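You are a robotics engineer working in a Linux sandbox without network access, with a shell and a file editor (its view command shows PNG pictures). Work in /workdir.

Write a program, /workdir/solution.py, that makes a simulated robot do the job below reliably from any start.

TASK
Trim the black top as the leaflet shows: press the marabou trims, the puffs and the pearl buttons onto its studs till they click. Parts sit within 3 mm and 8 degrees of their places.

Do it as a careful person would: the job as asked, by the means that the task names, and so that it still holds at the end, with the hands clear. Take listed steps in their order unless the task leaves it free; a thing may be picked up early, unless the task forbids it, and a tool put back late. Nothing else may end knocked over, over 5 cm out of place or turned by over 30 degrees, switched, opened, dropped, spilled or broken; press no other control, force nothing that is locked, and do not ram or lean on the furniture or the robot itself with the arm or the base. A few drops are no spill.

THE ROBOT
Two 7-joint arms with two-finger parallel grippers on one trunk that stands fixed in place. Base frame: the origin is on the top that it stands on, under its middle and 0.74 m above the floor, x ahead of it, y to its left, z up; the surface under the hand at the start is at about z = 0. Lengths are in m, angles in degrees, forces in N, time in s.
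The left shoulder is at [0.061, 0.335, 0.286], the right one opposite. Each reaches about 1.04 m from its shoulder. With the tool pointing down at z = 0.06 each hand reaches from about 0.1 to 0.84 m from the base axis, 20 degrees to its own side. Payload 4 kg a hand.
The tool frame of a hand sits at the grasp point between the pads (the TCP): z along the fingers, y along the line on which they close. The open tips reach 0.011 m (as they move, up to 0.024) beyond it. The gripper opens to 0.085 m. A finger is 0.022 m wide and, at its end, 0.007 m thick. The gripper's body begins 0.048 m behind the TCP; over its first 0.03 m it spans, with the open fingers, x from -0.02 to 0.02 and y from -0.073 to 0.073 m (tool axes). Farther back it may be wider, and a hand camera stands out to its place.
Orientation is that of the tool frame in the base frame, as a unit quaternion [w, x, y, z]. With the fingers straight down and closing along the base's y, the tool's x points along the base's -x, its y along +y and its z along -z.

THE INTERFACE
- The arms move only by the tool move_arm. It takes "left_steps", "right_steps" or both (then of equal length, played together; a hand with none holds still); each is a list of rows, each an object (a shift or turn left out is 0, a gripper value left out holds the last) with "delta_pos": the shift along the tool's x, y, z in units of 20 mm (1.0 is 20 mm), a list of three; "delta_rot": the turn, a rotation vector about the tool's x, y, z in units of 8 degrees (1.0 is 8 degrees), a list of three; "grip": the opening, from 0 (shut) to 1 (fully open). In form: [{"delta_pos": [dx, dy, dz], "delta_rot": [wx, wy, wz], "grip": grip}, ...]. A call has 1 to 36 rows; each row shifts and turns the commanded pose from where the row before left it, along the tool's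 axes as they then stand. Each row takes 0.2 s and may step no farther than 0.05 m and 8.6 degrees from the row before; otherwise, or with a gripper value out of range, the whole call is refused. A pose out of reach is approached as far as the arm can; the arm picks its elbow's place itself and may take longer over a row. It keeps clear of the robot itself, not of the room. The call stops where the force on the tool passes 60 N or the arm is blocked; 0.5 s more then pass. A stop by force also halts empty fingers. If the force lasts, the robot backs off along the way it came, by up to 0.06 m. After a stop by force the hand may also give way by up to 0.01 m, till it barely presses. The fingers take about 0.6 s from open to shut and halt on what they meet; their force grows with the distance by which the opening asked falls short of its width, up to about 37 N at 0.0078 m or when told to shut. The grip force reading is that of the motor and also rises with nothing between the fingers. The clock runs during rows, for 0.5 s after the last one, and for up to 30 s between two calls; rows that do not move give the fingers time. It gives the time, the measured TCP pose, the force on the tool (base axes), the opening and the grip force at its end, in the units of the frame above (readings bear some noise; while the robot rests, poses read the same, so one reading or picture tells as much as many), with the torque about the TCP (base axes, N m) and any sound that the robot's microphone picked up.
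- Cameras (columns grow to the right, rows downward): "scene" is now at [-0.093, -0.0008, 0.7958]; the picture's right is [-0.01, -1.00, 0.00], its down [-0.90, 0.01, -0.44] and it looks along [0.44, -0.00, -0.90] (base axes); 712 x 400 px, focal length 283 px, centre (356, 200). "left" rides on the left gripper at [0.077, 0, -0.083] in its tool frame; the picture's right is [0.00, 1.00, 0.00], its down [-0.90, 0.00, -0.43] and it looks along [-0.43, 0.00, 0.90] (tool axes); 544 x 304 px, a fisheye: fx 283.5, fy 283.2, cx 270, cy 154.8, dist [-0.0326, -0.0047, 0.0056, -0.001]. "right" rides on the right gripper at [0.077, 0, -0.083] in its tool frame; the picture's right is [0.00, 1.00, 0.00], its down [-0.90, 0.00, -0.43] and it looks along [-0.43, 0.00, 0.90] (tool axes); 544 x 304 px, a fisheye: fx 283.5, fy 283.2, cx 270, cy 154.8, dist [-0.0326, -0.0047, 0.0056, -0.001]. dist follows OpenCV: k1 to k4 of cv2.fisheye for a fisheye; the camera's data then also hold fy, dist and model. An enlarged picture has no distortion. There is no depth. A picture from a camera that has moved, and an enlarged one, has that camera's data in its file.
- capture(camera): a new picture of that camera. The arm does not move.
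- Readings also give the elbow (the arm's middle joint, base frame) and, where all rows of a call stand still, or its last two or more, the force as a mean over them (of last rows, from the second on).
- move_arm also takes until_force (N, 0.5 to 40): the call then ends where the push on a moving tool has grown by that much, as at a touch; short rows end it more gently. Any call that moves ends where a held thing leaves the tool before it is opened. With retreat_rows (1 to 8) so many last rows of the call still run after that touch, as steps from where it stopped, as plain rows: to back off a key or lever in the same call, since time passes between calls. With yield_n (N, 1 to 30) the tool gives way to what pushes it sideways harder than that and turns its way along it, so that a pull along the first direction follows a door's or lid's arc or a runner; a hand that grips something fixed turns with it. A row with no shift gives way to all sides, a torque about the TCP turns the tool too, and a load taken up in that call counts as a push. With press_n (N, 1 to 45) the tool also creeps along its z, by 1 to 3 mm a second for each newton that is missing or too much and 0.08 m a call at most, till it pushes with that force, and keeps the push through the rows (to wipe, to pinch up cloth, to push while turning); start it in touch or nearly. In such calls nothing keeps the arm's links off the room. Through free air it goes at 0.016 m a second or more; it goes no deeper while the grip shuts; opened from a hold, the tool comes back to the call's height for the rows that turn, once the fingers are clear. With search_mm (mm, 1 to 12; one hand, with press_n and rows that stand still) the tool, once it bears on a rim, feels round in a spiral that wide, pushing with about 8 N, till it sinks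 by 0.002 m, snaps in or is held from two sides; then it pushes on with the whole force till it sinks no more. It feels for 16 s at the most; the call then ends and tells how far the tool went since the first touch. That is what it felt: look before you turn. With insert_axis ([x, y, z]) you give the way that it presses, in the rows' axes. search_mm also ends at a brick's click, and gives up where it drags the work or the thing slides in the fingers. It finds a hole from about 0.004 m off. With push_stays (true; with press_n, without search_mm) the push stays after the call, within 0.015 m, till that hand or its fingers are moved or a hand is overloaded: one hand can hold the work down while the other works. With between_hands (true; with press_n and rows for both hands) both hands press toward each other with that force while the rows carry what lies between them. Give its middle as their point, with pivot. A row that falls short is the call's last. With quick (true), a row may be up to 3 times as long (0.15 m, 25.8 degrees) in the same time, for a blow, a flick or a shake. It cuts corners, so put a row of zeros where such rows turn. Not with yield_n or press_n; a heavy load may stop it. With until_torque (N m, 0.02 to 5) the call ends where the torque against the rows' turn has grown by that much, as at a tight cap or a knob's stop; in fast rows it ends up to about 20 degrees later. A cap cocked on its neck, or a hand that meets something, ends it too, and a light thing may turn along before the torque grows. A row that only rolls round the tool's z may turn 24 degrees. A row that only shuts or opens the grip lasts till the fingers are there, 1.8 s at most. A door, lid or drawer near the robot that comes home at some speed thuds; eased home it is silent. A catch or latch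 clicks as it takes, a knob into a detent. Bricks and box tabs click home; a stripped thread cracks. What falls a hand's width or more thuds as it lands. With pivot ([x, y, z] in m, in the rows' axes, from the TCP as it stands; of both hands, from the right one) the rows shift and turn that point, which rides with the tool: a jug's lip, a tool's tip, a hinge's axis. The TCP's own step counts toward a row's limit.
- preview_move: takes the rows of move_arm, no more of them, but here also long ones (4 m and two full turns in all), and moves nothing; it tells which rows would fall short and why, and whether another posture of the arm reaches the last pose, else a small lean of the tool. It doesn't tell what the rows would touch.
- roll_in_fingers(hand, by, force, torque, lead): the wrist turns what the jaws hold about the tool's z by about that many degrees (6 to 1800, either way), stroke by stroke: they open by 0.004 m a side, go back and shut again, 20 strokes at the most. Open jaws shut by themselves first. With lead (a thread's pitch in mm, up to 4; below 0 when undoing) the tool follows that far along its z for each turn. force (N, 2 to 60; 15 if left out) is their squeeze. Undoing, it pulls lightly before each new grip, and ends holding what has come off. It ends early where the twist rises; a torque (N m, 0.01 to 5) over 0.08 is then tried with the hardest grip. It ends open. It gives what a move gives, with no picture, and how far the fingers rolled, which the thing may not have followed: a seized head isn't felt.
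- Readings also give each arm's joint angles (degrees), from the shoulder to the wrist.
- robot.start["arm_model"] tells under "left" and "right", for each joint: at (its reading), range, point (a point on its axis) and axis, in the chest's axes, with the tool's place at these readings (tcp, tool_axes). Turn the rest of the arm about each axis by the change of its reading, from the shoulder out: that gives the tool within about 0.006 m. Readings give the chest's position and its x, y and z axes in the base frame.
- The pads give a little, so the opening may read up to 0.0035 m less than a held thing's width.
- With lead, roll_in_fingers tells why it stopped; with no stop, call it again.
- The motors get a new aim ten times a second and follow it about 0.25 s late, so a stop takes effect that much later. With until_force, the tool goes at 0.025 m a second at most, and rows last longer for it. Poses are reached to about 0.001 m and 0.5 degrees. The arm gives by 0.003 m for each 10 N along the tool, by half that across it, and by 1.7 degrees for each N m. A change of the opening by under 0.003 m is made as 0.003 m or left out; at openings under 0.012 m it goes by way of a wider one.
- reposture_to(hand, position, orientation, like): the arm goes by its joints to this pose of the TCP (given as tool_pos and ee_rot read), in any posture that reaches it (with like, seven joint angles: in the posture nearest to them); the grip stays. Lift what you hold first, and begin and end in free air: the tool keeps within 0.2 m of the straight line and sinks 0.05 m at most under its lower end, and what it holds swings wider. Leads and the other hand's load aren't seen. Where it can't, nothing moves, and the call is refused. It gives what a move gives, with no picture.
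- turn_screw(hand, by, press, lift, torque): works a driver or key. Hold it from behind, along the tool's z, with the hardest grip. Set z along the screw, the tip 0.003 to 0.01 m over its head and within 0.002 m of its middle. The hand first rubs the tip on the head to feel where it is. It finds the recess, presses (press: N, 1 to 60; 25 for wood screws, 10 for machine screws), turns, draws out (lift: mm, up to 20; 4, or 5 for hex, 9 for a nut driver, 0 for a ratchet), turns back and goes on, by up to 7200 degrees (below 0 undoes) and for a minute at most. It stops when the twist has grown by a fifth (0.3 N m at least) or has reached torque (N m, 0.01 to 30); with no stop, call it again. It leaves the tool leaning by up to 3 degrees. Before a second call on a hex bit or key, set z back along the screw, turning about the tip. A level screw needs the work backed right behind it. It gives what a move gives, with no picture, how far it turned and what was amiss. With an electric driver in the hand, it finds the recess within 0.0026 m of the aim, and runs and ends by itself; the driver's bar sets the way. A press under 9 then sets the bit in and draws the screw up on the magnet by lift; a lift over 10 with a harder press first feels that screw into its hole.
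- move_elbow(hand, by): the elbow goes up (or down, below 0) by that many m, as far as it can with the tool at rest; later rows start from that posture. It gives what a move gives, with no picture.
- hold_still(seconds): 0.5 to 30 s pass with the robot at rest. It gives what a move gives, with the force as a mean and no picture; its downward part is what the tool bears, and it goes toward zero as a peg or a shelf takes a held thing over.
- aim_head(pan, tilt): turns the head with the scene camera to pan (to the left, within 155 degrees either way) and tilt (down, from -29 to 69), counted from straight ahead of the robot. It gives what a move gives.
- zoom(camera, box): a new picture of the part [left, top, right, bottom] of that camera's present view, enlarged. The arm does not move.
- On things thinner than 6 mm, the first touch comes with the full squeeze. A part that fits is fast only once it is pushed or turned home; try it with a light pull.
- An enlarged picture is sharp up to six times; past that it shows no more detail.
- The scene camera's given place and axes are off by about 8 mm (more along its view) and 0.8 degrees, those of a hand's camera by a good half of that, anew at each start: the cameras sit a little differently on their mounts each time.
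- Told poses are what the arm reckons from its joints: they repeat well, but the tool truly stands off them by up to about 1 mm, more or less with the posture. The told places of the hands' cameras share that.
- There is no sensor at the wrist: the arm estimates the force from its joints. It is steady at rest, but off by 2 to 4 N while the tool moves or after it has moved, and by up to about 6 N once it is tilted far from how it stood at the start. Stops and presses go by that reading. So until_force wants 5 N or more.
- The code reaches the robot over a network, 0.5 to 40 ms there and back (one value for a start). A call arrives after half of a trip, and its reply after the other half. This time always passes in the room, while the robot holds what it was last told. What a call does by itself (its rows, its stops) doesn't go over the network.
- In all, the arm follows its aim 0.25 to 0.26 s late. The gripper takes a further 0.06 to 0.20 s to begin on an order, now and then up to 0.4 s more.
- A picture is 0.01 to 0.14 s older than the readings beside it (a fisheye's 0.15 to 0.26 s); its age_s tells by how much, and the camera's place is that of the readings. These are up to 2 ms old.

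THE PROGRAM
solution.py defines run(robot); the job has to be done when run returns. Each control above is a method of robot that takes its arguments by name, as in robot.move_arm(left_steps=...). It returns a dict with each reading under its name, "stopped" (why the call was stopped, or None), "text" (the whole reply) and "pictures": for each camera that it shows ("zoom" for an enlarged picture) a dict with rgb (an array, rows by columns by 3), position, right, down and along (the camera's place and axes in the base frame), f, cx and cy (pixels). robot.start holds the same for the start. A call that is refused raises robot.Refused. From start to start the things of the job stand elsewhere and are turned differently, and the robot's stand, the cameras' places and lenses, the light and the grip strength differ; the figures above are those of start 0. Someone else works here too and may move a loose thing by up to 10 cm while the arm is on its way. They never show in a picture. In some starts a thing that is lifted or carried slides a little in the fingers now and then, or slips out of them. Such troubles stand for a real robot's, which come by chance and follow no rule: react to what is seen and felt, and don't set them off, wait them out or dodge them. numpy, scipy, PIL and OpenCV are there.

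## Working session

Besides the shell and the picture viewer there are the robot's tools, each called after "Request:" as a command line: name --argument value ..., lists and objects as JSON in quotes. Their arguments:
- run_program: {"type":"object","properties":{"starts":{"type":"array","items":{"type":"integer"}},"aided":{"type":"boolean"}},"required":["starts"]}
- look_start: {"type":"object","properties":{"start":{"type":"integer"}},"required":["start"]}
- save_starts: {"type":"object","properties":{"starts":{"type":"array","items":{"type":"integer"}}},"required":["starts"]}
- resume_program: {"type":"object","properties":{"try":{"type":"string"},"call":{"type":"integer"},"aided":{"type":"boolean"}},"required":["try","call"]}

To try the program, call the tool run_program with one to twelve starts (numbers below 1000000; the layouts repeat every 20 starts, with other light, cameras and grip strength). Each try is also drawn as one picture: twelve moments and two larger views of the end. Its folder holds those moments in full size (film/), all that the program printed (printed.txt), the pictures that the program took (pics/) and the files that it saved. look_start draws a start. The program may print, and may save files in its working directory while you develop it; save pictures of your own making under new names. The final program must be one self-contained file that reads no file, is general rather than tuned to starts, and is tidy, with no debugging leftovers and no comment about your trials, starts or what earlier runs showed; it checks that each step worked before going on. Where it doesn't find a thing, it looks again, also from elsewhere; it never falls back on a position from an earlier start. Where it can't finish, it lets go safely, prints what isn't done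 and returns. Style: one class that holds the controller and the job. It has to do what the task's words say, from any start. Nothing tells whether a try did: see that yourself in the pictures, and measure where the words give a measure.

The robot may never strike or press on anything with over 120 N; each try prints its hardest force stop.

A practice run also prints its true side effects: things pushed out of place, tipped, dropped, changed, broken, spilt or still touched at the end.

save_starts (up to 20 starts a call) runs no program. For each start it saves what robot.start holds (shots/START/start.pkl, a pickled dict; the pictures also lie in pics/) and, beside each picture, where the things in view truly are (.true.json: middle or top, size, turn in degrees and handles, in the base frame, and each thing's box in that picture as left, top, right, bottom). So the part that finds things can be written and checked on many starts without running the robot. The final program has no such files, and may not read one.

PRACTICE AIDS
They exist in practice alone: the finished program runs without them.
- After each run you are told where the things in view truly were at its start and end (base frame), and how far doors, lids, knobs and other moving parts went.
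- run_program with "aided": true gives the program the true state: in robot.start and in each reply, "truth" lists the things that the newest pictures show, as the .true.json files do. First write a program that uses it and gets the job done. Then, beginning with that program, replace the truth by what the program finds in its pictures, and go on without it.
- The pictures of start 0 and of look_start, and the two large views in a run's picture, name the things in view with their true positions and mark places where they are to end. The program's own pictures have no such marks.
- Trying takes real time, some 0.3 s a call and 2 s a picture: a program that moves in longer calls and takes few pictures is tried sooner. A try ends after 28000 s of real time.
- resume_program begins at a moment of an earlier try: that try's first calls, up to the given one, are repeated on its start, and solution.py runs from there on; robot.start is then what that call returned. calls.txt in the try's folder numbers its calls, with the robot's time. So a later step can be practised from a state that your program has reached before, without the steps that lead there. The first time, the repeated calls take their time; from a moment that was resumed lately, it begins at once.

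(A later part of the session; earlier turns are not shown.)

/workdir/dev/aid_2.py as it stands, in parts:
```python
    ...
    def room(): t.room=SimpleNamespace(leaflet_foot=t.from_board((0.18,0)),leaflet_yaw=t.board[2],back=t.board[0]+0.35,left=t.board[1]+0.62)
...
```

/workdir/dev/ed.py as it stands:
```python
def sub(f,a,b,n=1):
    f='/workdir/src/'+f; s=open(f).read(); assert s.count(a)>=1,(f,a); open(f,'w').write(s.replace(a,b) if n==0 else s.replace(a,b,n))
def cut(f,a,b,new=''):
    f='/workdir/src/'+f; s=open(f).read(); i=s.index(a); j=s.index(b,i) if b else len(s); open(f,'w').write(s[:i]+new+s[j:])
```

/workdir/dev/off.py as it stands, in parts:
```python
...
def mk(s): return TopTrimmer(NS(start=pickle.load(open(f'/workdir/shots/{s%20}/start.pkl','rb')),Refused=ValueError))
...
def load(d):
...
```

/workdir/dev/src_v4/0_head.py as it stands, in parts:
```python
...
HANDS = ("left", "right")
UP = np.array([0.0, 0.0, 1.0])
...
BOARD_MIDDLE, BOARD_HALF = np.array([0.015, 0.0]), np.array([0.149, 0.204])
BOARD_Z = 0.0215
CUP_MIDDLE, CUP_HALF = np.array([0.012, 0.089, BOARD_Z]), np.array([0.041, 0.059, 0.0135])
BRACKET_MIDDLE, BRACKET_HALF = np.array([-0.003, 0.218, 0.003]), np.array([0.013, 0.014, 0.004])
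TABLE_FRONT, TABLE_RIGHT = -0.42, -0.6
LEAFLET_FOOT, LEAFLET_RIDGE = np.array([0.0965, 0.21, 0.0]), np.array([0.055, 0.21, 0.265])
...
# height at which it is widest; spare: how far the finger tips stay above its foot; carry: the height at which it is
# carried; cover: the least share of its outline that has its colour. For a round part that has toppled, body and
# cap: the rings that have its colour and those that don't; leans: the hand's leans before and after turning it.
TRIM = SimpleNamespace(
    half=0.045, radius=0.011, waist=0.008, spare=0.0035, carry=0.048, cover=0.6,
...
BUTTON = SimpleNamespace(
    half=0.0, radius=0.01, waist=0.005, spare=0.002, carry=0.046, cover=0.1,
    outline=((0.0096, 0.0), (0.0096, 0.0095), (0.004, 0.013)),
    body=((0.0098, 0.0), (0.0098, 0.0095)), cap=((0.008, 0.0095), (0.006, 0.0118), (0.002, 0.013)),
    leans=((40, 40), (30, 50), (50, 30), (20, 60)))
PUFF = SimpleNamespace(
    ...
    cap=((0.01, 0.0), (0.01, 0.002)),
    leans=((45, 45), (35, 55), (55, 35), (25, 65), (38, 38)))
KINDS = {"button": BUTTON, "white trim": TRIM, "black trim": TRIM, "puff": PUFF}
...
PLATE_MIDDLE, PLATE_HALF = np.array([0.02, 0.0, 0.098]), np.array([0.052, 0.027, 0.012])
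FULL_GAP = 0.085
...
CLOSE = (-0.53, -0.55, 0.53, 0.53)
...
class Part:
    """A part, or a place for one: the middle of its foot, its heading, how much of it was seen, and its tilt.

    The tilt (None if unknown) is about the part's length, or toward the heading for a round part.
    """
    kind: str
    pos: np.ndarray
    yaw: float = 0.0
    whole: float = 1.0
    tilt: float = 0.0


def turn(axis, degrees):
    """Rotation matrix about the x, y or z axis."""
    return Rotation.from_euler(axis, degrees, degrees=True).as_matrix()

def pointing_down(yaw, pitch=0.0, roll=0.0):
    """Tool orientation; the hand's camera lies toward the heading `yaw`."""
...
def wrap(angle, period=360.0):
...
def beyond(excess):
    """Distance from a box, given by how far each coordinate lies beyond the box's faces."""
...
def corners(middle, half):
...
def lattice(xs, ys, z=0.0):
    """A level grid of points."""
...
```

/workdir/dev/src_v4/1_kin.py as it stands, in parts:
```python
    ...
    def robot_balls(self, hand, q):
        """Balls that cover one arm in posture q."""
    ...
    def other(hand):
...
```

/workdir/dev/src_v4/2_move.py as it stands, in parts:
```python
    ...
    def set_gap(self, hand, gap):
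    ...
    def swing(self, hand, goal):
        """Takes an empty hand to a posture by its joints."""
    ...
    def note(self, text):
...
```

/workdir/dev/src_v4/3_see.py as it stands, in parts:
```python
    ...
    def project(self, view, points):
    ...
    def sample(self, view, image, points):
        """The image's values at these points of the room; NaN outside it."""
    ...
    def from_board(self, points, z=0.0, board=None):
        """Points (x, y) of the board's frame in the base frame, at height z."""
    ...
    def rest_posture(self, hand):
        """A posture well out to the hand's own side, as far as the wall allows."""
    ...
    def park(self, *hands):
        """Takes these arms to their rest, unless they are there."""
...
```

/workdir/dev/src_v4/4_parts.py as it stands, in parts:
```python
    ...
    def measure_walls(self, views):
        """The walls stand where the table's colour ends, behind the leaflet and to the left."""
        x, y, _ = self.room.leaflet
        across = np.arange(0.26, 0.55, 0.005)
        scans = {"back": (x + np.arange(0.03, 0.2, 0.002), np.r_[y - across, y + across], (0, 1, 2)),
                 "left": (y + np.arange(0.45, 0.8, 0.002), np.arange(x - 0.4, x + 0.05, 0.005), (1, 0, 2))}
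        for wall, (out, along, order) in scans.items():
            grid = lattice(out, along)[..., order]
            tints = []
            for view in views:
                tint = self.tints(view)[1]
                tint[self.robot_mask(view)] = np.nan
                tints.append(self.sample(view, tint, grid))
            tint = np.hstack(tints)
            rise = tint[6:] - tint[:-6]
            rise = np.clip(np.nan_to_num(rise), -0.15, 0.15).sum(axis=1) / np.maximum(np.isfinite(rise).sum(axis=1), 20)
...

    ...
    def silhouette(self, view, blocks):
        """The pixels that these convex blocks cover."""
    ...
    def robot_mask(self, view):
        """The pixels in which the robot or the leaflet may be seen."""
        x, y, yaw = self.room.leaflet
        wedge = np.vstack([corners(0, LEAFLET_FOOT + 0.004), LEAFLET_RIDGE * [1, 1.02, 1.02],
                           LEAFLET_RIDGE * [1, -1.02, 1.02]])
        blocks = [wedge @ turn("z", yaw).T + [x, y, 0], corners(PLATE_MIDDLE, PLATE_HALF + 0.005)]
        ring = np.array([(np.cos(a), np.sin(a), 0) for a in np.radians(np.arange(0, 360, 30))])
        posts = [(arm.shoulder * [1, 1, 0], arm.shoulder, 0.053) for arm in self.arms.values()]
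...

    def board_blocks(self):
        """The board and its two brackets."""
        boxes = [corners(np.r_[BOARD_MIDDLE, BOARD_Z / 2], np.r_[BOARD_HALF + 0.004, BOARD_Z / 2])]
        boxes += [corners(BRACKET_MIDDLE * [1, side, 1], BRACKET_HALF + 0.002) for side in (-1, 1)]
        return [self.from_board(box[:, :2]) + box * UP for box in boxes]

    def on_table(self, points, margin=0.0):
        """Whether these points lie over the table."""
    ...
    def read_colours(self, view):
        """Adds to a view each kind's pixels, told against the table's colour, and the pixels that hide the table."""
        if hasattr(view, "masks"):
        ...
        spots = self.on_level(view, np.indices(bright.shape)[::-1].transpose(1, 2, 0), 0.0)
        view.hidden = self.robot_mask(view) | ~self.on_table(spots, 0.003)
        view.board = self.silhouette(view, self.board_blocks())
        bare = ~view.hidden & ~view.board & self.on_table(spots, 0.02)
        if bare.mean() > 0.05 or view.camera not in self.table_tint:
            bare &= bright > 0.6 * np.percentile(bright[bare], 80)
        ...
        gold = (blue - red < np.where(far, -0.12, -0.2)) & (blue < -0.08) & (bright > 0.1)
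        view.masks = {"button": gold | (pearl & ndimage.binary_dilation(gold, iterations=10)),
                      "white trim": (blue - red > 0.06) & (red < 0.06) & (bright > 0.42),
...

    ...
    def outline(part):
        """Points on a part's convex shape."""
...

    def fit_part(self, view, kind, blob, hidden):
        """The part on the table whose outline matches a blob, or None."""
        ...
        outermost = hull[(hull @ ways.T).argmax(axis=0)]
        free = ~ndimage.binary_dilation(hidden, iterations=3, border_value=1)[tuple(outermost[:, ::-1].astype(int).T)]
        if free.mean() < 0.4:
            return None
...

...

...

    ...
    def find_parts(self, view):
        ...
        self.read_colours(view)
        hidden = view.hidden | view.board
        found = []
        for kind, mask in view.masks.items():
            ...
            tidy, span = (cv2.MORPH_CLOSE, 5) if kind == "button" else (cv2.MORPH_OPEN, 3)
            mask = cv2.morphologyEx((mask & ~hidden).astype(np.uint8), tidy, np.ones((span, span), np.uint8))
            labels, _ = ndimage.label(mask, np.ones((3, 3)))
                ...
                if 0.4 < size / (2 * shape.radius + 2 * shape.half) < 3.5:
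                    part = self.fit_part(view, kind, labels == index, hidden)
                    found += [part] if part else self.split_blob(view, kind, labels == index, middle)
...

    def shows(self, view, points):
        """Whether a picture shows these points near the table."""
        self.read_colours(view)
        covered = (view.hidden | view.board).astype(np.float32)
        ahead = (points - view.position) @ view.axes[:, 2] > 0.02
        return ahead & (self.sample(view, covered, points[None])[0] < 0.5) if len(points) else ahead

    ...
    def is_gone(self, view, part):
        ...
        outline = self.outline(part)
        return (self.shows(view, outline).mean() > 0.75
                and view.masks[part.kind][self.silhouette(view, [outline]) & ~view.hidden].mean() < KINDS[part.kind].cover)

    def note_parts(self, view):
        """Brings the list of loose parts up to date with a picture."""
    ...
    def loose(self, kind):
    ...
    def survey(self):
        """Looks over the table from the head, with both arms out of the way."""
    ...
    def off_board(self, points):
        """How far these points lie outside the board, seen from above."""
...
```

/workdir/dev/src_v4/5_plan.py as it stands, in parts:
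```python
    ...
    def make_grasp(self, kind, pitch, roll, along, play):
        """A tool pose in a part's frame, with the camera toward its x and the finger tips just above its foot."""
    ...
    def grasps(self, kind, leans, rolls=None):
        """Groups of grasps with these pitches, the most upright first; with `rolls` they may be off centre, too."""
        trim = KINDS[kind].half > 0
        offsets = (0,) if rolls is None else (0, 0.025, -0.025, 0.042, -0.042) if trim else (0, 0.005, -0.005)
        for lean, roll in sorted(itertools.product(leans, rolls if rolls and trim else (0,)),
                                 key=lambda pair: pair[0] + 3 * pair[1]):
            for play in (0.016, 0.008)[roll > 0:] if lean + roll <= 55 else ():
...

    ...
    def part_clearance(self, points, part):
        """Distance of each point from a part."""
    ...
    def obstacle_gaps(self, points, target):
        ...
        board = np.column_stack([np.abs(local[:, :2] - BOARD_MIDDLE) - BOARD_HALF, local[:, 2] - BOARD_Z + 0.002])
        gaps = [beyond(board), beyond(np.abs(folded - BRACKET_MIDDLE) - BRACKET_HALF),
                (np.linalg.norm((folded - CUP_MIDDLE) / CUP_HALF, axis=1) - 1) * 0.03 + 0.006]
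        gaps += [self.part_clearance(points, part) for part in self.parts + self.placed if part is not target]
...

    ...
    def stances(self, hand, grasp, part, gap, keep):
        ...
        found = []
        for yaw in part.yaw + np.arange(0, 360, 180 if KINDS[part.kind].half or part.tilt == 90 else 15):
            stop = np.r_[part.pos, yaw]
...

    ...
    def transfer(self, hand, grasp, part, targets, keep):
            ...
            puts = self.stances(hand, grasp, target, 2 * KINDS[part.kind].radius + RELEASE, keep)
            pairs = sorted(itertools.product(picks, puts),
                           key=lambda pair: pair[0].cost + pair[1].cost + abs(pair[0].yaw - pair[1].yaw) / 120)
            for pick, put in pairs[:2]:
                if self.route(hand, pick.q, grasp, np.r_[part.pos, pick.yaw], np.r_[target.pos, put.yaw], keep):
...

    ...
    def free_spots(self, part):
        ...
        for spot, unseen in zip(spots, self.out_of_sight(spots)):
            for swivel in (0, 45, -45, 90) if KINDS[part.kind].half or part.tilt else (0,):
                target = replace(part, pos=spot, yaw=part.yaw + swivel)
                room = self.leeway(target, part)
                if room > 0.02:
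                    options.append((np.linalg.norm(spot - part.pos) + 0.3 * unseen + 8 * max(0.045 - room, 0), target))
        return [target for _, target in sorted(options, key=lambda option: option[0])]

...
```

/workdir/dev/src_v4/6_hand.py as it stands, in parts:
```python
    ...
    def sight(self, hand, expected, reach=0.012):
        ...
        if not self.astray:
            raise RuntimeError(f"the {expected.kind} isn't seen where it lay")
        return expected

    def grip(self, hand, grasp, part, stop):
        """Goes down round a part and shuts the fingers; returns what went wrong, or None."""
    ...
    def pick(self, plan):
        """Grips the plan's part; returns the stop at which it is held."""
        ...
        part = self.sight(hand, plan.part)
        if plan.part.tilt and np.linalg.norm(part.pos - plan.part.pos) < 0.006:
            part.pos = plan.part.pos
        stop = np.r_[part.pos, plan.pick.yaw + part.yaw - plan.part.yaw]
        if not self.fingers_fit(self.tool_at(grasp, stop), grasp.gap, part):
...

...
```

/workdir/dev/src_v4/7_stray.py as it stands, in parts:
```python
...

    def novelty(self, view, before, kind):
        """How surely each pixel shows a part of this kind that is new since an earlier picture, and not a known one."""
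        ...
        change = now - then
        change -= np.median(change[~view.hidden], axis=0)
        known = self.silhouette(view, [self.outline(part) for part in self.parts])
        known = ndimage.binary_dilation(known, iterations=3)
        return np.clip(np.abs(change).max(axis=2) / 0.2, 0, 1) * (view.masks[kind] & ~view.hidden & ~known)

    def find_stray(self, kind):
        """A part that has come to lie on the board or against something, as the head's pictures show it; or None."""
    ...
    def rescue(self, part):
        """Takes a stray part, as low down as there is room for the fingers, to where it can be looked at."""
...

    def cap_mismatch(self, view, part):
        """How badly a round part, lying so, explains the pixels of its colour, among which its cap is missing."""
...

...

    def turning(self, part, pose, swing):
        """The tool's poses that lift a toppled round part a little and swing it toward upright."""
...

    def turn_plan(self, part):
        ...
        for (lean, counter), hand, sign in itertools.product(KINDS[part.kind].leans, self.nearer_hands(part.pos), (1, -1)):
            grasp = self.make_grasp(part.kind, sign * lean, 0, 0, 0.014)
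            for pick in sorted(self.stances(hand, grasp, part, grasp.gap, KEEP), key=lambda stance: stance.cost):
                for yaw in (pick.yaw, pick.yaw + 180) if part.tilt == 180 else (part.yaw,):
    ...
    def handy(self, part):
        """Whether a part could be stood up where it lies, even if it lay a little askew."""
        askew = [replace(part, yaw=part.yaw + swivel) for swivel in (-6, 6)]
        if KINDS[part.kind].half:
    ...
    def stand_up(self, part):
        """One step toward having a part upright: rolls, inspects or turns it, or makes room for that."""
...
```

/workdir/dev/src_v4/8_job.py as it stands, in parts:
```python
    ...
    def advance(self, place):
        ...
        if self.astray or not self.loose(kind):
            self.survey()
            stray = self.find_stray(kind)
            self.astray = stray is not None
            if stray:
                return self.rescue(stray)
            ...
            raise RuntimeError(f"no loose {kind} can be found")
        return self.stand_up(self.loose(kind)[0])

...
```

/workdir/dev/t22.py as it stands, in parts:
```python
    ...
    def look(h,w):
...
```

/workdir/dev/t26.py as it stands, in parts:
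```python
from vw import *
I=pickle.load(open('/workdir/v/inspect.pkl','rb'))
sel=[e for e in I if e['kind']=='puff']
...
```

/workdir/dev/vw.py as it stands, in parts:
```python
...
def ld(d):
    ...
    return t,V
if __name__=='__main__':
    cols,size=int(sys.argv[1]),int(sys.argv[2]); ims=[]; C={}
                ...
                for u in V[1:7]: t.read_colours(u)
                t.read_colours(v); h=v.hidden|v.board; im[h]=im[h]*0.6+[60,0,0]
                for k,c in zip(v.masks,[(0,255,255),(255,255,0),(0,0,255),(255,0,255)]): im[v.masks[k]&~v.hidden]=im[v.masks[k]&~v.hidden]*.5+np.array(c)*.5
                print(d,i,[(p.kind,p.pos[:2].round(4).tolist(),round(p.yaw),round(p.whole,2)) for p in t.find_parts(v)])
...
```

View /workdir/v/a.png

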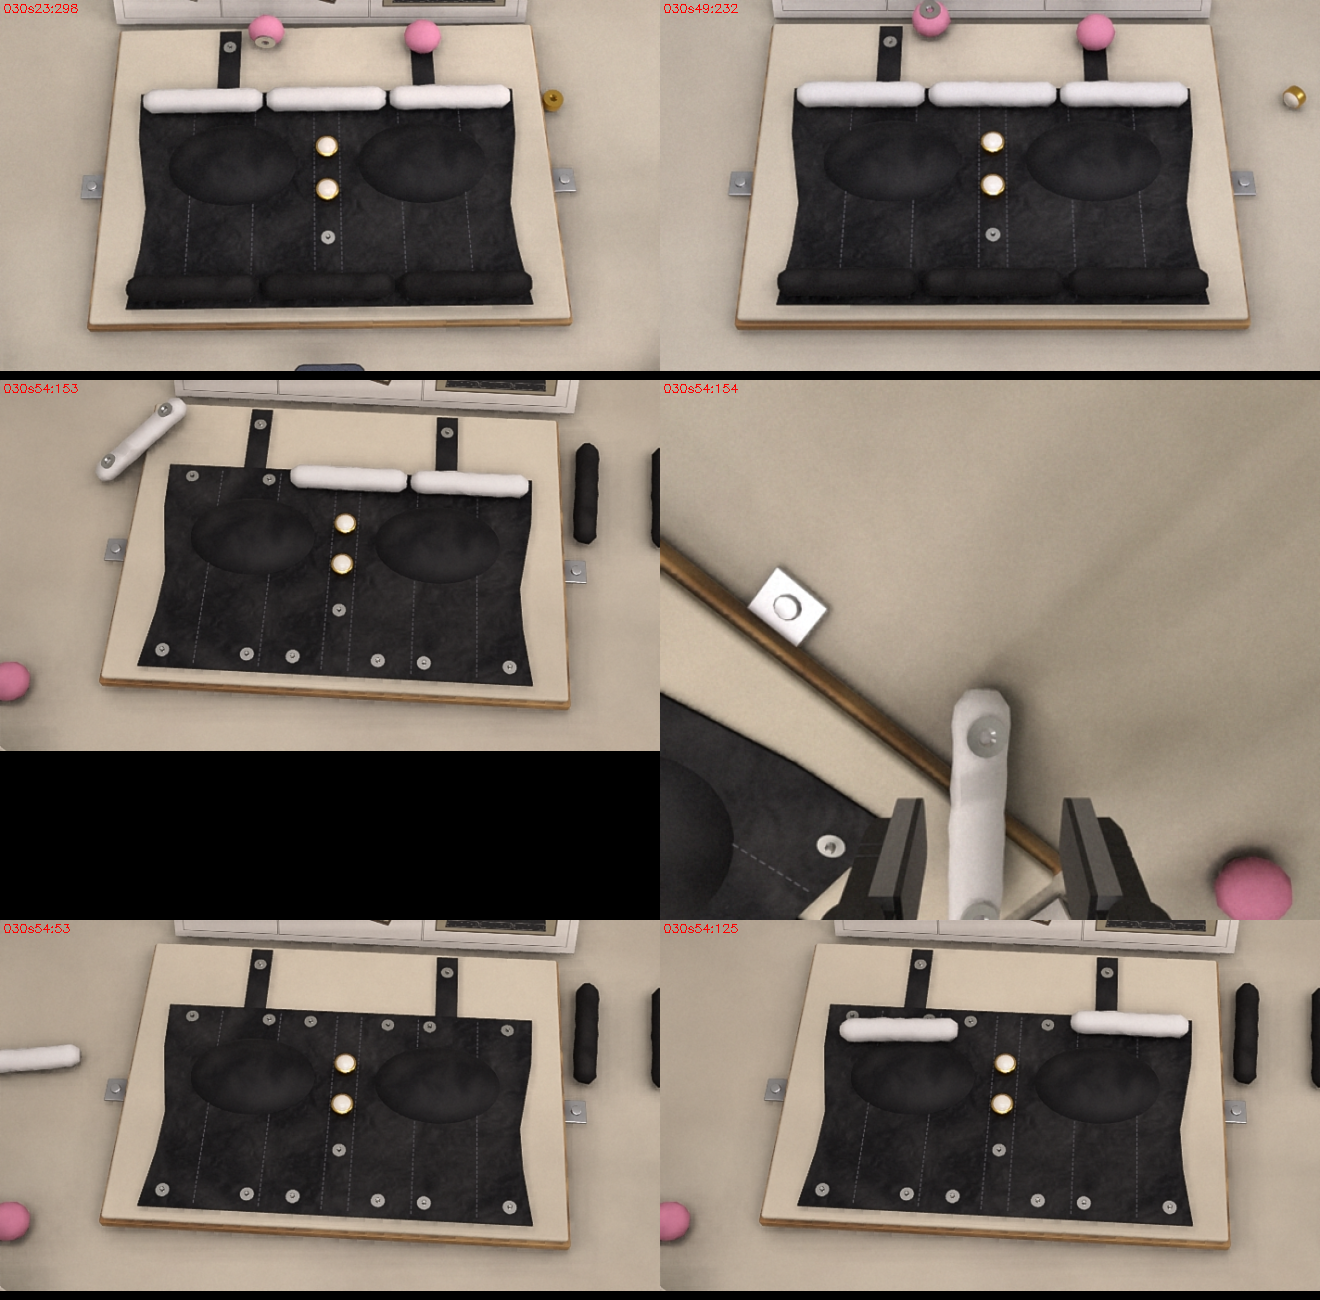

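```bash
cd /workdir
cd dev; cat > e1.py <<'E'
from ed import *
sub('0_head.py','''BOARD_Z = 0.0215
''','''BOARD_Z = 0.0215
BASE_MIDDLE, BASE_HALF = np.array([0.015, 0.0, 0.006]), np.array([0.154, 0.2095, 0.006])
''')
sub('0_head.py','''# carried; cover: the least share of its outline that has its colour. For a round part that has toppled, body and
# cap: the rings that have its colour and those that don't; leans: the hand's leans before and after turning it.
''','''# carried; cover: the least share of its outline that has its colour. For a round part that has toppled, tilts: those
# at which it rests on its side; body and cap: the rings that have its colour and those that don't; leans: the hand's
# leans before and after turning it.
''')
sub('0_head.py','''    leans=((40, 40)''','''    tilts=(90,), leans=((40, 40)''')
sub('0_head.py','''    leans=((45, 45)''','''    tilts=(45, 90, 135), leans=((45, 45)''')
# masks
sub('4_parts.py','''        """The pixels in which the robot or the leaflet may be seen."""
        x, y, yaw = self.room.leaflet
        wedge = np.vstack([corners(0, LEAFLET_FOOT + 0.004), LEAFLET_RIDGE * [1, 1.02, 1.02],
                           LEAFLET_RIDGE * [1, -1.02, 1.02]])
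        blocks = [wedge @ turn("z", yaw).T + [x, y, 0], corners(PLATE_MIDDLE, PLATE_HALF + 0.005)]
''','''        """The pixels in which the robot may be seen."""
        blocks = [corners(PLATE_MIDDLE, PLATE_HALF + 0.005)]
''')
sub('4_parts.py','''    def board_blocks(self):
        """The board and its two brackets."""
        boxes = [corners(np.r_[BOARD_MIDDLE, BOARD_Z / 2], np.r_[BOARD_HALF + 0.004, BOARD_Z / 2])]
        boxes += [corners(BRACKET_MIDDLE * [1, side, 1], BRACKET_HALF + 0.002) for side in (-1, 1)]
        return [self.from_board(box[:, :2]) + box * UP for box in boxes]
''','''    def leaflet_mask(self, view):
        """The pixels in which the leaflet may be seen."""
        x, y, yaw = self.room.leaflet
        wedge = np.vstack([corners(0, LEAFLET_FOOT + 0.004), LEAFLET_RIDGE * [1, 1.02, 1.02],
                           LEAFLET_RIDGE * [1, -1.02, 1.02]])
        return self.silhouette(view, [wedge @ turn("z", yaw).T + [x, y, 0]])

    def board_mask(self, view):
        """The pixels in which the board, its wooden base or its two brackets may be seen."""
        boxes = [corners(np.r_[BOARD_MIDDLE, BOARD_Z / 2], np.r_[BOARD_HALF + 0.003, BOARD_Z / 2]),
                 corners(BASE_MIDDLE, BASE_HALF + [0.001, 0.001, 0])]
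        boxes += [corners(BRACKET_MIDDLE * [1, side, 1], BRACKET_HALF + 0.002) for side in (-1, 1)]
        return self.silhouette(view, [self.from_board(box[:, :2]) + box * UP for box in boxes])
''')
sub('4_parts.py','''                tint[self.robot_mask(view)] = np.nan''','''                tint[self.robot_mask(view) | self.leaflet_mask(view)] = np.nan''')
sub('4_parts.py','''        view.hidden = self.robot_mask(view) | ~self.on_table(spots, 0.003)
        view.board = self.silhouette(view, self.board_blocks())
        bare = ~view.hidden & ~view.board & self.on_table(spots, 0.02)
''','''        view.foreign = self.robot_mask(view) | ~self.on_table(spots, 0.003)
        view.hidden = view.foreign | self.leaflet_mask(view) | self.board_mask(view)
        bare = ~view.hidden & self.on_table(spots, 0.02)
''')
sub('4_parts.py','''        view.masks = {"button": gold | (pearl & ndimage.binary_dilation(gold, iterations=10)),''',
'''        pearl &= view.hidden | ndimage.binary_dilation(gold & ~view.hidden, iterations=10)
        view.masks = {"button": gold | (pearl & ndimage.binary_dilation(gold, iterations=10)),''')
sub('4_parts.py','''        """Adds to a view each kind's pixels, told against the table's colour, and the pixels that hide the table."""''',
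'''        """Adds to a view the pixels of each kind, those foreign to the job, and all that don't show the table."""''')
sub('4_parts.py','''    def fit_part(self, view, kind, blob, hidden):''','''    def fit_part(self, view, kind, blob):''')
sub('4_parts.py','''        free = ~ndimage.binary_dilation(hidden, iterations=3, border_value=1)[tuple(outermost[:, ::-1].astype(int).T)]
''','''        unsure = ndimage.binary_dilation(view.hidden, iterations=3, border_value=1)
        free = ~unsure[tuple(outermost[:, ::-1].astype(int).T)]
''')
sub('4_parts.py','''        hidden = view.hidden | view.board
        found = []''','''        found = []''')
sub('4_parts.py','''(mask & ~hidden).astype(np.uint8)''','''np.uint8(mask & ~view.hidden)''')
sub('4_parts.py','''labels == index, hidden)''','''labels == index)''')
sub('4_parts.py','''        covered = (view.hidden | view.board).astype(np.float32)
''','')
sub('4_parts.py','''(self.sample(view, covered, points[None])[0] < 0.5)''','''(self.sample(view, np.float32(view.hidden), points[None])[0] < 0.5)''')
sub('4_parts.py','''        return (self.shows(view, outline).mean() > 0.75
                and view.masks[part.kind][self.silhouette(view, [outline]) & ~view.hidden].mean() < KINDS[part.kind].cover)
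''','''        if self.shows(view, outline).mean() < 0.75:
            return False
        return view.masks[part.kind][self.silhouette(view, [outline]) & ~view.hidden].mean() < KINDS[part.kind].cover
''')
# plan
sub('5_plan.py','''        gaps = [beyond(board), beyond(np.abs(folded - BRACKET_MIDDLE) - BRACKET_HALF),
''','''        gaps = [beyond(board), beyond(np.abs(local - BASE_MIDDLE) - BASE_HALF),
                beyond(np.abs(folded - BRACKET_MIDDLE) - BRACKET_HALF),
''')
sub('5_plan.py','''        trim = KINDS[kind].half > 0
        offsets = (0,) if rolls is None else (0, 0.025, -0.025, 0.042, -0.042) if trim else (0, 0.005, -0.005)
''','''        trim = KINDS[kind].half > 0
        near, far = (0.025, 0.042) if trim else (0.005, 0.008)
        offsets = (0, near, -near, far, -far) if rolls else (0,)
''')
sub('5_plan.py','''180 if KINDS[part.kind].half or part.tilt == 90 else 15):''','''180 if KINDS[part.kind].half else 90 if part.on_side else 15):''')
sub('0_head.py','''    tilt: float = 0.0
''','''    tilt: float = 0.0

    @property
    def on_side(self):
        return self.tilt not in (None, 0, 180)
''')
sub('5_plan.py','''            pairs = sorted(itertools.product(picks, puts),
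                           key=lambda pair: pair[0].cost + pair[1].cost + abs(pair[0].yaw - pair[1].yaw) / 120)
''','''            pairs = [(pick, put) for pick, put in itertools.product(picks, puts)
                     if not part.on_side or abs(wrap(put.yaw - pick.yaw - target.yaw + part.yaw)) < 1]
            pairs.sort(key=lambda pair: pair[0].cost + pair[1].cost + abs(pair[0].yaw - pair[1].yaw) / 120)
''')
sub('5_plan.py','''(0, 45, -45, 90) if KINDS[part.kind].half or part.tilt else (0,):''','''(0, 45, -45, 90) if KINDS[part.kind].half or part.on_side else (0,):''')
sub('5_plan.py','''                if room > 0.02:
''','''                if room > 0.02 and (swivel or np.linalg.norm(spot - part.pos) > 0.02):
''')
# hand
sub('6_hand.py','''            raise RuntimeError(f"the {expected.kind} isn't seen where it lay")
        return expected
''','''            raise RuntimeError(f"the {expected.kind} isn't seen where it lay")
        self.forget_glimpses()
        return expected
''')
sub('6_hand.py','''        if plan.part.tilt and np.linalg.norm(part.pos - plan.part.pos) < 0.006:
            part.pos = plan.part.pos
''','''        if plan.part.tilt:
            part.pos = plan.part.pos
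''')
# stray
sub('7_stray.py','''    def novelty(self, view, before, kind):''','''    def forget_glimpses(self):
        """Forgets slipped parts that were seen only in part at the board's rim: they may not lie on the table."""
        self.parts = [part for part in self.parts if part.tilt is not None or part.whole > 0.9
                      or self.off_board(self.outline(part)).min() > 0.015]

    def novelty(self, view, before, kind):''')
sub('7_stray.py','''np.median(change[~view.hidden], axis=0)''','''np.median(change[~view.foreign], axis=0)''')
sub('7_stray.py','''(view.masks[kind] & ~view.hidden & ~known)''','''(view.masks[kind] & ~view.foreign & ~known)''')
cut('7_stray.py','    def cap_mismatch','    def turning','''    def fit_lie(self, views, part):
        """The area of its colour that a round part explains in these views if it lies so, and where it does that best."""
        shape = KINDS[part.kind]
        facing = turn("z", part.yaw) @ turn("y", part.tilt)
        ring = np.array([turn("z", angle)[:, 0] for angle in range(0, 360, 20)])
        body, cap = (np.vstack([ring * radius + UP * (z - shape.outline[-1][1] / 2) for radius, z in rings]) @ facing.T
                     for rings in (shape.body, shape.cap))
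        middle = part.pos - UP * np.r_[body, cap][:, 2].min()
        span = np.arange(-0.025, 0.025, 0.0005)
        grid, area = middle + lattice(span, span), 0.0
        for view in views:
            drawn = self.silhouette(view, [middle + body])
            if cap.mean(axis=0) @ (view.position - middle) > 0:
                drawn &= ~self.silhouette(view, [middle + cap])
            rows, columns = ndimage.find_objects(np.int8(self.silhouette(view, [middle + body, middle + cap])))[0]
            anchor = self.project(view, middle).round().astype(int) - [columns.start, rows.start]
            votes = np.float32(np.where(view.masks[part.kind], 1, -1) * ~view.hidden)
            votes = cv2.filter2D(votes, -1, np.float32(drawn[rows, columns]), anchor=anchor.tolist())
            area += np.nan_to_num(self.sample(view, votes, grid)) * (np.linalg.norm(middle - view.position) / view.f) ** 2
        return area.max(), replace(part, pos=grid.reshape(-1, 3)[area.argmax()] * [1, 1, 0], whole=1.0)

    def inspect(self, part, hand, postures):
        """Looks at a round part from all round, to learn where and which way up it lies."""
        self.park(self.other(hand))
        self.set_gap(hand, FULL_GAP)
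        views, shape = [], KINDS[part.kind]
        for q in postures:
            self.swing(hand, q)
            views.append(self.look(hand, CLOSE))
            self.read_colours(views[-1])
        self.parts.remove(part)
        level = [(0, 0), (0, 180)]
        for lies in (level, level + list(itertools.product(range(0, 360, 12), shape.tilts))):
            area, part = max((self.fit_lie(views, replace(part, yaw=yaw, tilt=tilt)) for yaw, tilt in lies),
                             key=lambda fit: fit[0])
        if area < 2.5 * shape.radius ** 2:
            raise RuntimeError(f"the {part.kind} isn't seen where it lay")
        self.parts = [other for other in self.parts if self.part_clearance(part.pos, other) > 0.002] + [part]
        self.note(f"the {part.kind} lies {'toppled' if part.tilt else 'upright'}")

''')
sub('7_stray.py','''            grasp = self.make_grasp(part.kind, sign * lean, 0, 0, 0.014)
''','''            lean, counter = np.multiply((lean, counter), min(part.tilt / 90, 1))
            grasp = self.make_grasp(part.kind, sign * lean, 0, 0, 0.014)
''')
sub('7_stray.py','''for swivel in (-6, 6)]''','''for swivel in (0, -7, 7)]''')
sub('8_job.py','''            self.survey()
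            stray = self.find_stray(kind)
''','''            self.survey()
            self.forget_glimpses()
            stray = self.find_stray(kind)
''')
sub('8_job.py','''self.stand_up(self.loose(kind)[0])''','''self.stand_up(max(self.loose(kind), key=lambda part: (part.tilt is not None, part.whole)))''')
E
python3 e1.py; sed -i 's/h=v.hidden|v.board/h=v.hidden/; s/&~v.hidden/\&~v.foreign/g' vw.py; grep -n "view.board\|board_blocks\|\.board\b.*view" ../src/*.py t6.py t21.py t22.py | grep -v self.board
cat > t27.py <<'E'
from vw import *
import time
I=pickle.load(open('/workdir/v/inspect.pkl','rb')); seen=set()
for e in I:
    key=(e['d'],e['truth']['tilt'],round(e['truth']['centre'][0],1),e['kind'])
    if e['truth']['tilt'] in (90,) and key in seen: continue
    seen.add(key)
    t=mk(e['s']); t.board=e['board']; t.mount=e['mount']; t.room=NS(**e['room'])
    V=[NS(**{k:x for k,x in v.items() if k not in('masks','hidden','board')}) for v in e['views']]
    for v in V: t.read_colours(v)
    part=Part(e['kind'],e['aim']*[1,1,0]); shape=KINDS[part.kind]; level=[(0,0),(0,180)]; t0=time.time()
    for lies in (level, level + list(itertools.product(range(0, 360, 12), shape.tilts))):
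        F=[t.fit_lie(V, replace(part, yaw=yaw, tilt=tilt)) for yaw, tilt in lies]
        area,part=max(F,key=lambda f:f[0])
    by={k:round(max(a for a,p in F if p.tilt==k)/shape.radius**2,2) for k in (0,*shape.tilts,180)}
    print(e['d'][-11:],e['kind'],'true',e['truth']['tilt'],'got',part.tilt,part.yaw,((part.pos-e['truth']['centre'])[:2]*1000).round(1),{k:float(x) for k,x in by.items()},'' if abs(part.tilt-e['truth']['tilt'])<20 else 'WRONG',round(time.time()-t0,1))
E
python3 t27.py
```

```text
025_start11 button true 0 got 0 0 [-0.8  0. ] {0: 4.34, 90: -2.89, 180: -3.28}  1.2
025_start16 puff true 0 got 0 0 [ 1.  -0.9] {0: 8.29, 45: 6.92, 90: 5.71, 135: 6.03, 180: 6.07}  2.7
/025_start3 button true 0 got 0 0 [-0.5  0.5] {0: 4.35, 90: -2.22, 180: -2.32}  1.1
029_start38 puff true 0 got 0 0 [-0.7  2.1] {0: 7.99, 45: 7.14, 90: 6.41, 135: 6.24, 180: 5.58}  2.6
029_start38 puff true 0 got 0 0 [-0.1  2. ] {0: 7.92, 45: 7.23, 90: 6.08, 135: 5.97, 180: 5.56}  2.6
030_start23 button true 0 got 0 0 [-1.2  1.9] {0: 4.02, 90: -2.03, 180: -2.26}  1.0
030_start23 button true 90 got 90 168 [-1.5  1.6] {0: 0.08, 90: 6.55, 180: 3.65}  1.0
030_start23 puff true 47 got 45 348 [-0.9  0.8] {0: 6.57, 45: 7.87, 90: 6.84, 135: 5.96, 180: 4.65}  2.6
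030_start25 button true 180 got 180 0 [ 1.4 -0.1] {0: 4.59, 90: 6.84, 180: 10.41}  1.1
030_start25 button true 90 got 90 120 [0.7 0.1] {0: 0.87, 90: 7.99, 180: 5.38}  1.0
030_start25 button true 0 got 0 0 [0.5 0.1] {0: 4.22, 90: -2.45, 180: -3.07}  1.1
030_start25 button true 0 got 0 0 [ 1.  -0.6] {0: 4.37, 90: -2.18, 180: -2.81}  1.1
030_start25 puff true 180 got 180 0 [-2.4  0.3] {0: 4.83, 45: 3.4, 90: 1.81, 135: 3.76, 180: 6.72}  2.6
030_start25 puff true 90 got 90 72 [-1.6  0.6] {0: 5.01, 45: 6.8, 90: 7.92, 135: 5.49, 180: 2.9}  2.6
030_start27 button true 0 got 0 0 [ 1.  -0.5] {0: 4.39, 90: -2.82, 180: -3.24}  1.1
030_start27 button true 0 got 0 0 [1.  0.3] {0: 4.27, 90: -2.75, 180: -3.52}  1.1
030_start27 puff true 0 got 0 0 [1.  0.3] {0: 9.04, 45: 7.37, 90: 5.91, 135: 6.45, 180: 6.53}  2.7
030_start40 button true 0 got 0 0 [-1.2  0.2] {0: 4.38, 90: -2.5, 180: -2.54}  1.1
030_start40 button true 0 got 0 0 [-1.7 -0.1] {0: 4.16, 90: -2.06, 180: -2.26}  1.0
030_start40 button true 0 got 0 0 [-0.7  0.2] {0: 4.14, 90: -1.89, 180: -1.93}  1.0
030_start40 button true 0 got 0 0 [-1.7 -0. ] {0: 4.31, 90: -2.0, 180: -2.35}  1.1
030_start40 puff true 180 got 180 0 [-0.9  0.2] {0: 4.63, 45: 3.54, 90: 2.01, 135: 3.81, 180: 6.51}  2.6
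030_start40 puff true 90 got 90 120 [-1.2 -0.3] {0: 4.68, 45: 6.36, 90: 7.81, 135: 5.59, 180: 2.67}  2.6
030_start40 puff true 0 got 0 0 [-0.4 -0.5] {0: 8.6, 45: 7.75, 90: 6.09, 135: 6.31, 180: 6.41}  2.6
030_start40 puff true 180 got 180 0 [-0.2 -0.3] {0: 4.7, 45: 3.46, 90: 2.03, 135: 3.84, 180: 6.54}  2.6
030_start40 puff true 0 got 0 0 [-1.2 -0.2] {0: 8.53, 45: 7.68, 90: 6.24, 135: 6.45, 180: 6.39}  2.6
030_start49 button true 180 got 180 0 [-0.4  0.7] {0: 2.13, 90: 6.36, 180: 8.66}  1.0
030_start49 button true 180 got 180 0 [-0.4 -0.1] {0: 3.81, 90: 6.55, 180: 10.15}  1.0
030_start49 button true 90 got 90 132 [0.5 0.3] {0: -0.56, 90: 6.24, 180: 3.02}  1.0
030_start49 puff true 42 got 45 48 [ 1.7 -0.6] {0: 7.02, 45: 8.43, 90: 7.11, 135: 6.29, 180: 5.01}  2.4
030_start49 puff true 41 got 45 48 [ 2.5 -1.1] {0: 7.06, 45: 8.41, 90: 7.04, 135: 6.27, 180: 5.07}  2.5
030_start49 puff true 42 got 45 252 [ 1.1 -0.6] {0: 7.24, 45: 8.55, 90: 6.98, 135: 6.67, 180: 5.16}  2.4
030_start52 puff true 47 got 45 36 [1.6 1.3] {0: 6.45, 45: 7.65, 90: 6.45, 135: 5.63, 180: 4.57}  2.5
030_start52 puff true 130 got 135 96 [0.7 0.8] {0: 4.16, 45: 4.76, 90: 4.67, 135: 6.07, 180: 3.44}  2.6
030_start52 puff true 41 got 45 48 [0.7 0.7] {0: 6.46, 45: 7.71, 90: 6.51, 135: 5.81, 180: 4.64}  2.5
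030_start52 puff true 42 got 45 240 [0.2 1.1] {0: 6.63, 45: 7.92, 90: 6.63, 135: 6.06, 180: 4.83}  2.5
030_start52 puff true 47 got 45 264 [ 0.8 -0.2] {0: 6.21, 45: 7.66, 90: 6.54, 135: 5.75, 180: 4.4}  2.6
030_start52 puff true 41 got 45 228 [0.4 1. ] {0: 6.64, 45: 7.85, 90: 6.4, 135: 5.98, 180: 4.73}  2.7
030_start52 puff true 42 got 45 288 [0.8 0.9] {0: 6.35, 45: 7.67, 90: 6.35, 135: 5.85, 180: 4.54}  2.5
030_start52 puff true 180 got 180 0 [1.1 0.9] {0: 4.12, 45: 2.69, 90: 1.44, 135: 3.08, 180: 5.77}  2.6
030_start52 puff true 90 got 90 240 [0.  0.9] {0: 4.24, 45: 5.67, 90: 6.93, 135: 5.11, 180: 2.38}  2.6
030_start52 puff true 0 got 0 0 [-0.  1.] {0: 7.84, 45: 6.44, 90: 5.23, 135: 5.48, 180: 5.66}  2.6
030_start54 button true 0 got 0 0 [-1.9 -1. ] {0: 3.94, 90: -2.35, 180: -2.51}  1.0
030_start54 puff true 0 got 0 0 [-0.6 -0.4] {0: 7.97, 45: 6.37, 90: 5.1, 135: 5.69, 180: 5.89}  2.6
```

```bash
cd /workdir/dev; python3 - <<'E'
from ed import *
sub('7_stray.py','if area < 2.5 * shape.radius ** 2:','if area < 1.5 * shape.radius ** 2:')
E
cat > t28.py <<'E'
from vw import *
def prep(d,i):
    t,V=ld(d)
    for v in V[1:7]: t.read_colours(v)
    t.parts=[Part(**p) for p in V[i].parts]; t.placed=[Part(**p) for p in V[i].placed]; t.places=list(t.placed)
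    for h in HANDS: t.resting[h]=t.robot_balls(h,t.rest_posture(h))
    t.scene_view=[v for v in V[:i] if v.camera=='scene'][-1]
    return t,V
if __name__=='__main__':
  for d,i,c in (('030s23',65,(.349,-.224)),('030s52',43,(.499,-.217)),('030s25',65,(.328,-.321)),('030s49',50,(.375,-.215))):
    t,V=prep(d,i); W=V[i:i+3]
    for v in W: t.read_colours(v)
    part=Part('button',np.r_[c,0]); shape=BUTTON; level=[(0,0),(0,180)]
    for lies in (level, level + list(itertools.product(range(0, 360, 12), shape.tilts))):
        area,part=max([t.fit_lie(W, replace(part, yaw=yaw, tilt=tilt)) for yaw, tilt in lies],key=lambda f:f[0])
    print(d,round(area/1e-4,2),part,[(x['centre'],x['tilt']) for x in W[0].truth if 'button' in x['name'] and x['centre'][2]<.02])
  for d,i,kind in (('030s23',65,'button'),('030s52',43,'button'),('030s23',299,'puff'),('030s49',233,'puff'),('030s54',154,'white trim'),('030s40',135,'white trim')):
    t,V=prep(d,i); t.dropped={kind}
    sc=[j for j in range(i) if V[j].camera=='scene']
    t.overview=[V[j] for j in sc[-3:]]
    first=[j for j in sc if len(V[j].placed)==len(V[i].placed)][:3]; t.before=[V[j] for j in first]
    for v in t.overview: t.note_parts(v)
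    t.forget_glimpses(); ms=t.match_shape
    def m2(k,g,l):
        r=ms(k,g,l); print('   score',round(r[0],2)); return r
    t.match_shape=m2
    p=t.find_stray(kind); t.match_shape=ms
    print(d,p,[(x['centre'],x['yaw'],x['tilt']) for x in V[i-1].truth if kind.split()[-1] in x['name'][-6:] and p and np.linalg.norm(x['centre'][:2]-p.pos[:2])<.03])
    t.carry_out=lambda P: print('   plan',P.hand,P.part.pos,Rotation.from_matrix(pointing_down(0).T@P.grasp.rot).as_euler('YXZ',degrees=True).round()[:2],P.grasp.pos,P.pick.yaw,P.target.pos,P.keep)
    try: t.rescue(p)
    except Exception as e: print('   ',e)
E
time python3 t28.py; cat aid_10.py
```

```text
030s23 6.99 Part(kind='button', pos=array([ 0.3475, -0.2215,  0.    ]), yaw=0, whole=1.0, tilt=180) [([0.347, -0.22, 0.007], 180)]
030s52 2.69 Part(kind='button', pos=array([ 0.4945, -0.218 ,  0.    ]), yaw=264, whole=1.0, tilt=90) [([0.484, -0.319, 0.007], 0), ([0.495, -0.218, 0.01], 90)]
030s25 0.0 Part(kind='button', pos=array([ 0.3325, -0.2965,  0.    ]), yaw=156, whole=1.0, tilt=90) [([0.244, -0.502, 0.007], 0)]
030s49 0.0 Part(kind='button', pos=array([ 0.3745, -0.197 ,  0.    ]), yaw=120, whole=1.0, tilt=90) [([0.45, -0.276, 0.01], 90)]
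   score 1.0
030s23 Part(kind='button', pos=array([ 0.3441, -0.2196,  0.    ]), yaw=np.float64(-0.007803890654489618), whole=1.0, tilt=None) [([0.347, -0.22, 0.007], 114.0, 180)]
   plan right [ 0.3441 -0.2196  0.    ] [0. 0.] [0.005 0.    0.026] 269.9921961093455 [ 0.4263 -0.3199  0.    ] 0.02
   score 0.99
030s52 Part(kind='button', pos=array([ 0.5028, -0.2176,  0.    ]), yaw=np.float64(0.01610017622128236), whole=1.0, tilt=None) [([0.495, -0.218, 0.01], 0.0, 90)]
   plan right [ 0.5028 -0.2176  0.    ] [-17.   0.] [0.0106 0.     0.0282] 270.01610017622136 [ 0.4068 -0.3595  0.    ] 0.02
   score 0.93
030s23 Part(kind='puff', pos=array([0.4205, 0.0579, 0.0215]), yaw=np.float64(-0.007803890654489618), whole=1.0, tilt=None) [([0.414, 0.058, 0.037], 86.0, 90)]
   plan left [0.4205 0.0579 0.0215] [0. 0.] [ 0.    -0.     0.029] -180.0078038906545 [0.3464 0.2801 0.    ] 0.02
   score 0.88
030s49 Part(kind='puff', pos=array([0.5158, 0.0567, 0.0215]), yaw=np.float64(0.13217708157150002), whole=1.0, tilt=None) [([0.523, 0.057, 0.033], 115.0, 180)]
   plan left [0.5158 0.0567 0.0215] [0. 0.] [ 0.    -0.     0.029] -149.86782291842843 [0.4468 0.2802 0.    ] 0.02
   score 0.94
030s54 Part(kind='white trim', pos=array([0.4339, 0.2577, 0.0179]), yaw=np.float64(146.95712153937194), whole=1.0, tilt=None) [([0.426, 0.261, 0.028], -49.0, 156)]
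   plan left [0.4339 0.2577 0.0099] [0. 0.] [ 0.042  -0.      0.0275] 146.95712153937194 [0.4367 0.3298 0.    ] 0.02
   score 0.98
030s40 Part(kind='white trim', pos=array([0.3611, 0.105 , 0.0194]), yaw=np.float64(135.07098074139188), whole=1.0, tilt=None) [([0.36, 0.109, 0.024], -54.0, 21)]
   plan left [0.3611 0.105  0.0114] [0. 0.] [-0.042  -0.      0.0275] -44.9290192586082 [0.3964 0.18   0.    ] 0.02
# roll_up experiment: topple by an offset stroke, then let the program stand it up
def run(robot):
    t=instrument(robot)
    t.wrap_('touch_top',None,lambda r,h,s,R: t.note(f"TOP {r*1000:.1f}"))
    t.wrap_('sight',None,lambda r,h,e,*a: t.note(f"SIGHT #{len(t.log)-1} {r.pos} yaw {r.yaw:.0f} moved {((r.pos-e.pos)*1000).round()} true "+str([(x['centre'],x['yaw'],x['tilt']) for x in t.last['truth'] or [] if np.linalg.norm(np.array(x['centre'])-r.pos)<.03])))
    try:
        t.get_bearings(); t.survey(); t.before=t.overview
        for kind in ('white trim','black trim'):
            for k in range(3):
                try: cycle(t,kind,k)
                except (RuntimeError,robot.Refused) as e:
                    print('STOP',e)
                    t.astray=False; t.survey()
    except Exception: print(traceback.format_exc())
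    t.save()
def turning(self, part, pose, lean):
    hinge = turn("z", part.yaw)[:, 0]
    middle = part.pos + UP * 0.009
    swings = Rotation.from_rotvec(np.linspace(0, -lean, 14)[:, None] * hinge, degrees=True).as_matrix()
    return [(middle + UP * 0.012 + swing @ (pose[0] - middle), swing @ pose[1]) for swing in swings]
def turn_plan(self, part):
    for hand, sign, flip in itertools.product(self.nearer_hands(part.pos), (1, -1), (0,180)):
        grasp = self.make_grasp(part.kind, 0, sign * 22, 0, 0.008)
        for pick in sorted(self.stances(hand, grasp, part, grasp.gap, KEEP), key=lambda stance: stance.cost):
            poses = turning(self, replace(part,yaw=part.yaw+flip), self.tool_at(grasp, np.r_[part.pos, pick.yaw]), 44)
            pos, rot = poses[-1]
            if (-rot[2, 2] > np.cos(np.radians(24)) and self.fingers_fit((pos - UP * 0.002, rot), grasp.gap, part)
                    and self.trace(hand, pick.q, poses + [drawn_back(pos, rot, HOVER)], grasp.gap, KEEP) is not None):
                return SimpleNamespace(hand=hand, grasp=grasp, part=part, pick=pick, yaw=part.yaw+flip)
def cycle(t,kind,k):
    good=lambda p: t.handy(p) and turn_plan(t,p)
    def ok(p):
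        o=t.parts; t.parts=[x for x in o if x is not p]; r=good(p); t.parts=o; return r
    c=[p for p in t.loose(kind) if ok(p)]
    if not c:
        P=t.fetch_plan(t.loose(kind),good)
        if not P: print('no fetch',kind); return
        t.carry_out(P); c=[t.parts[-1]]
    part=c[k%len(c)]; t.dropped.add(kind); part.tilt=None
    P=turn_plan(t,part); stop=t.pick(P); part=Part(kind,stop[:3],P.yaw+stop[3]-P.pick.yaw,tilt=None)
    t.carry(P.hand,P.grasp,turning(t,part,t.pose(P.hand),44)); t.set_down(P.hand,P.grasp,0.02); t.parts.append(part)
    print('TOPPLED')
    for n in range(6):
        t.attempt(t.stand_up,part)
        c=[p for p in t.loose(kind) if p.tilt is None]
        if not c: print('DONE'); break
        part=c[0]
real	0m25.452s
user	0m24.139s
sys	0m1.447s
```

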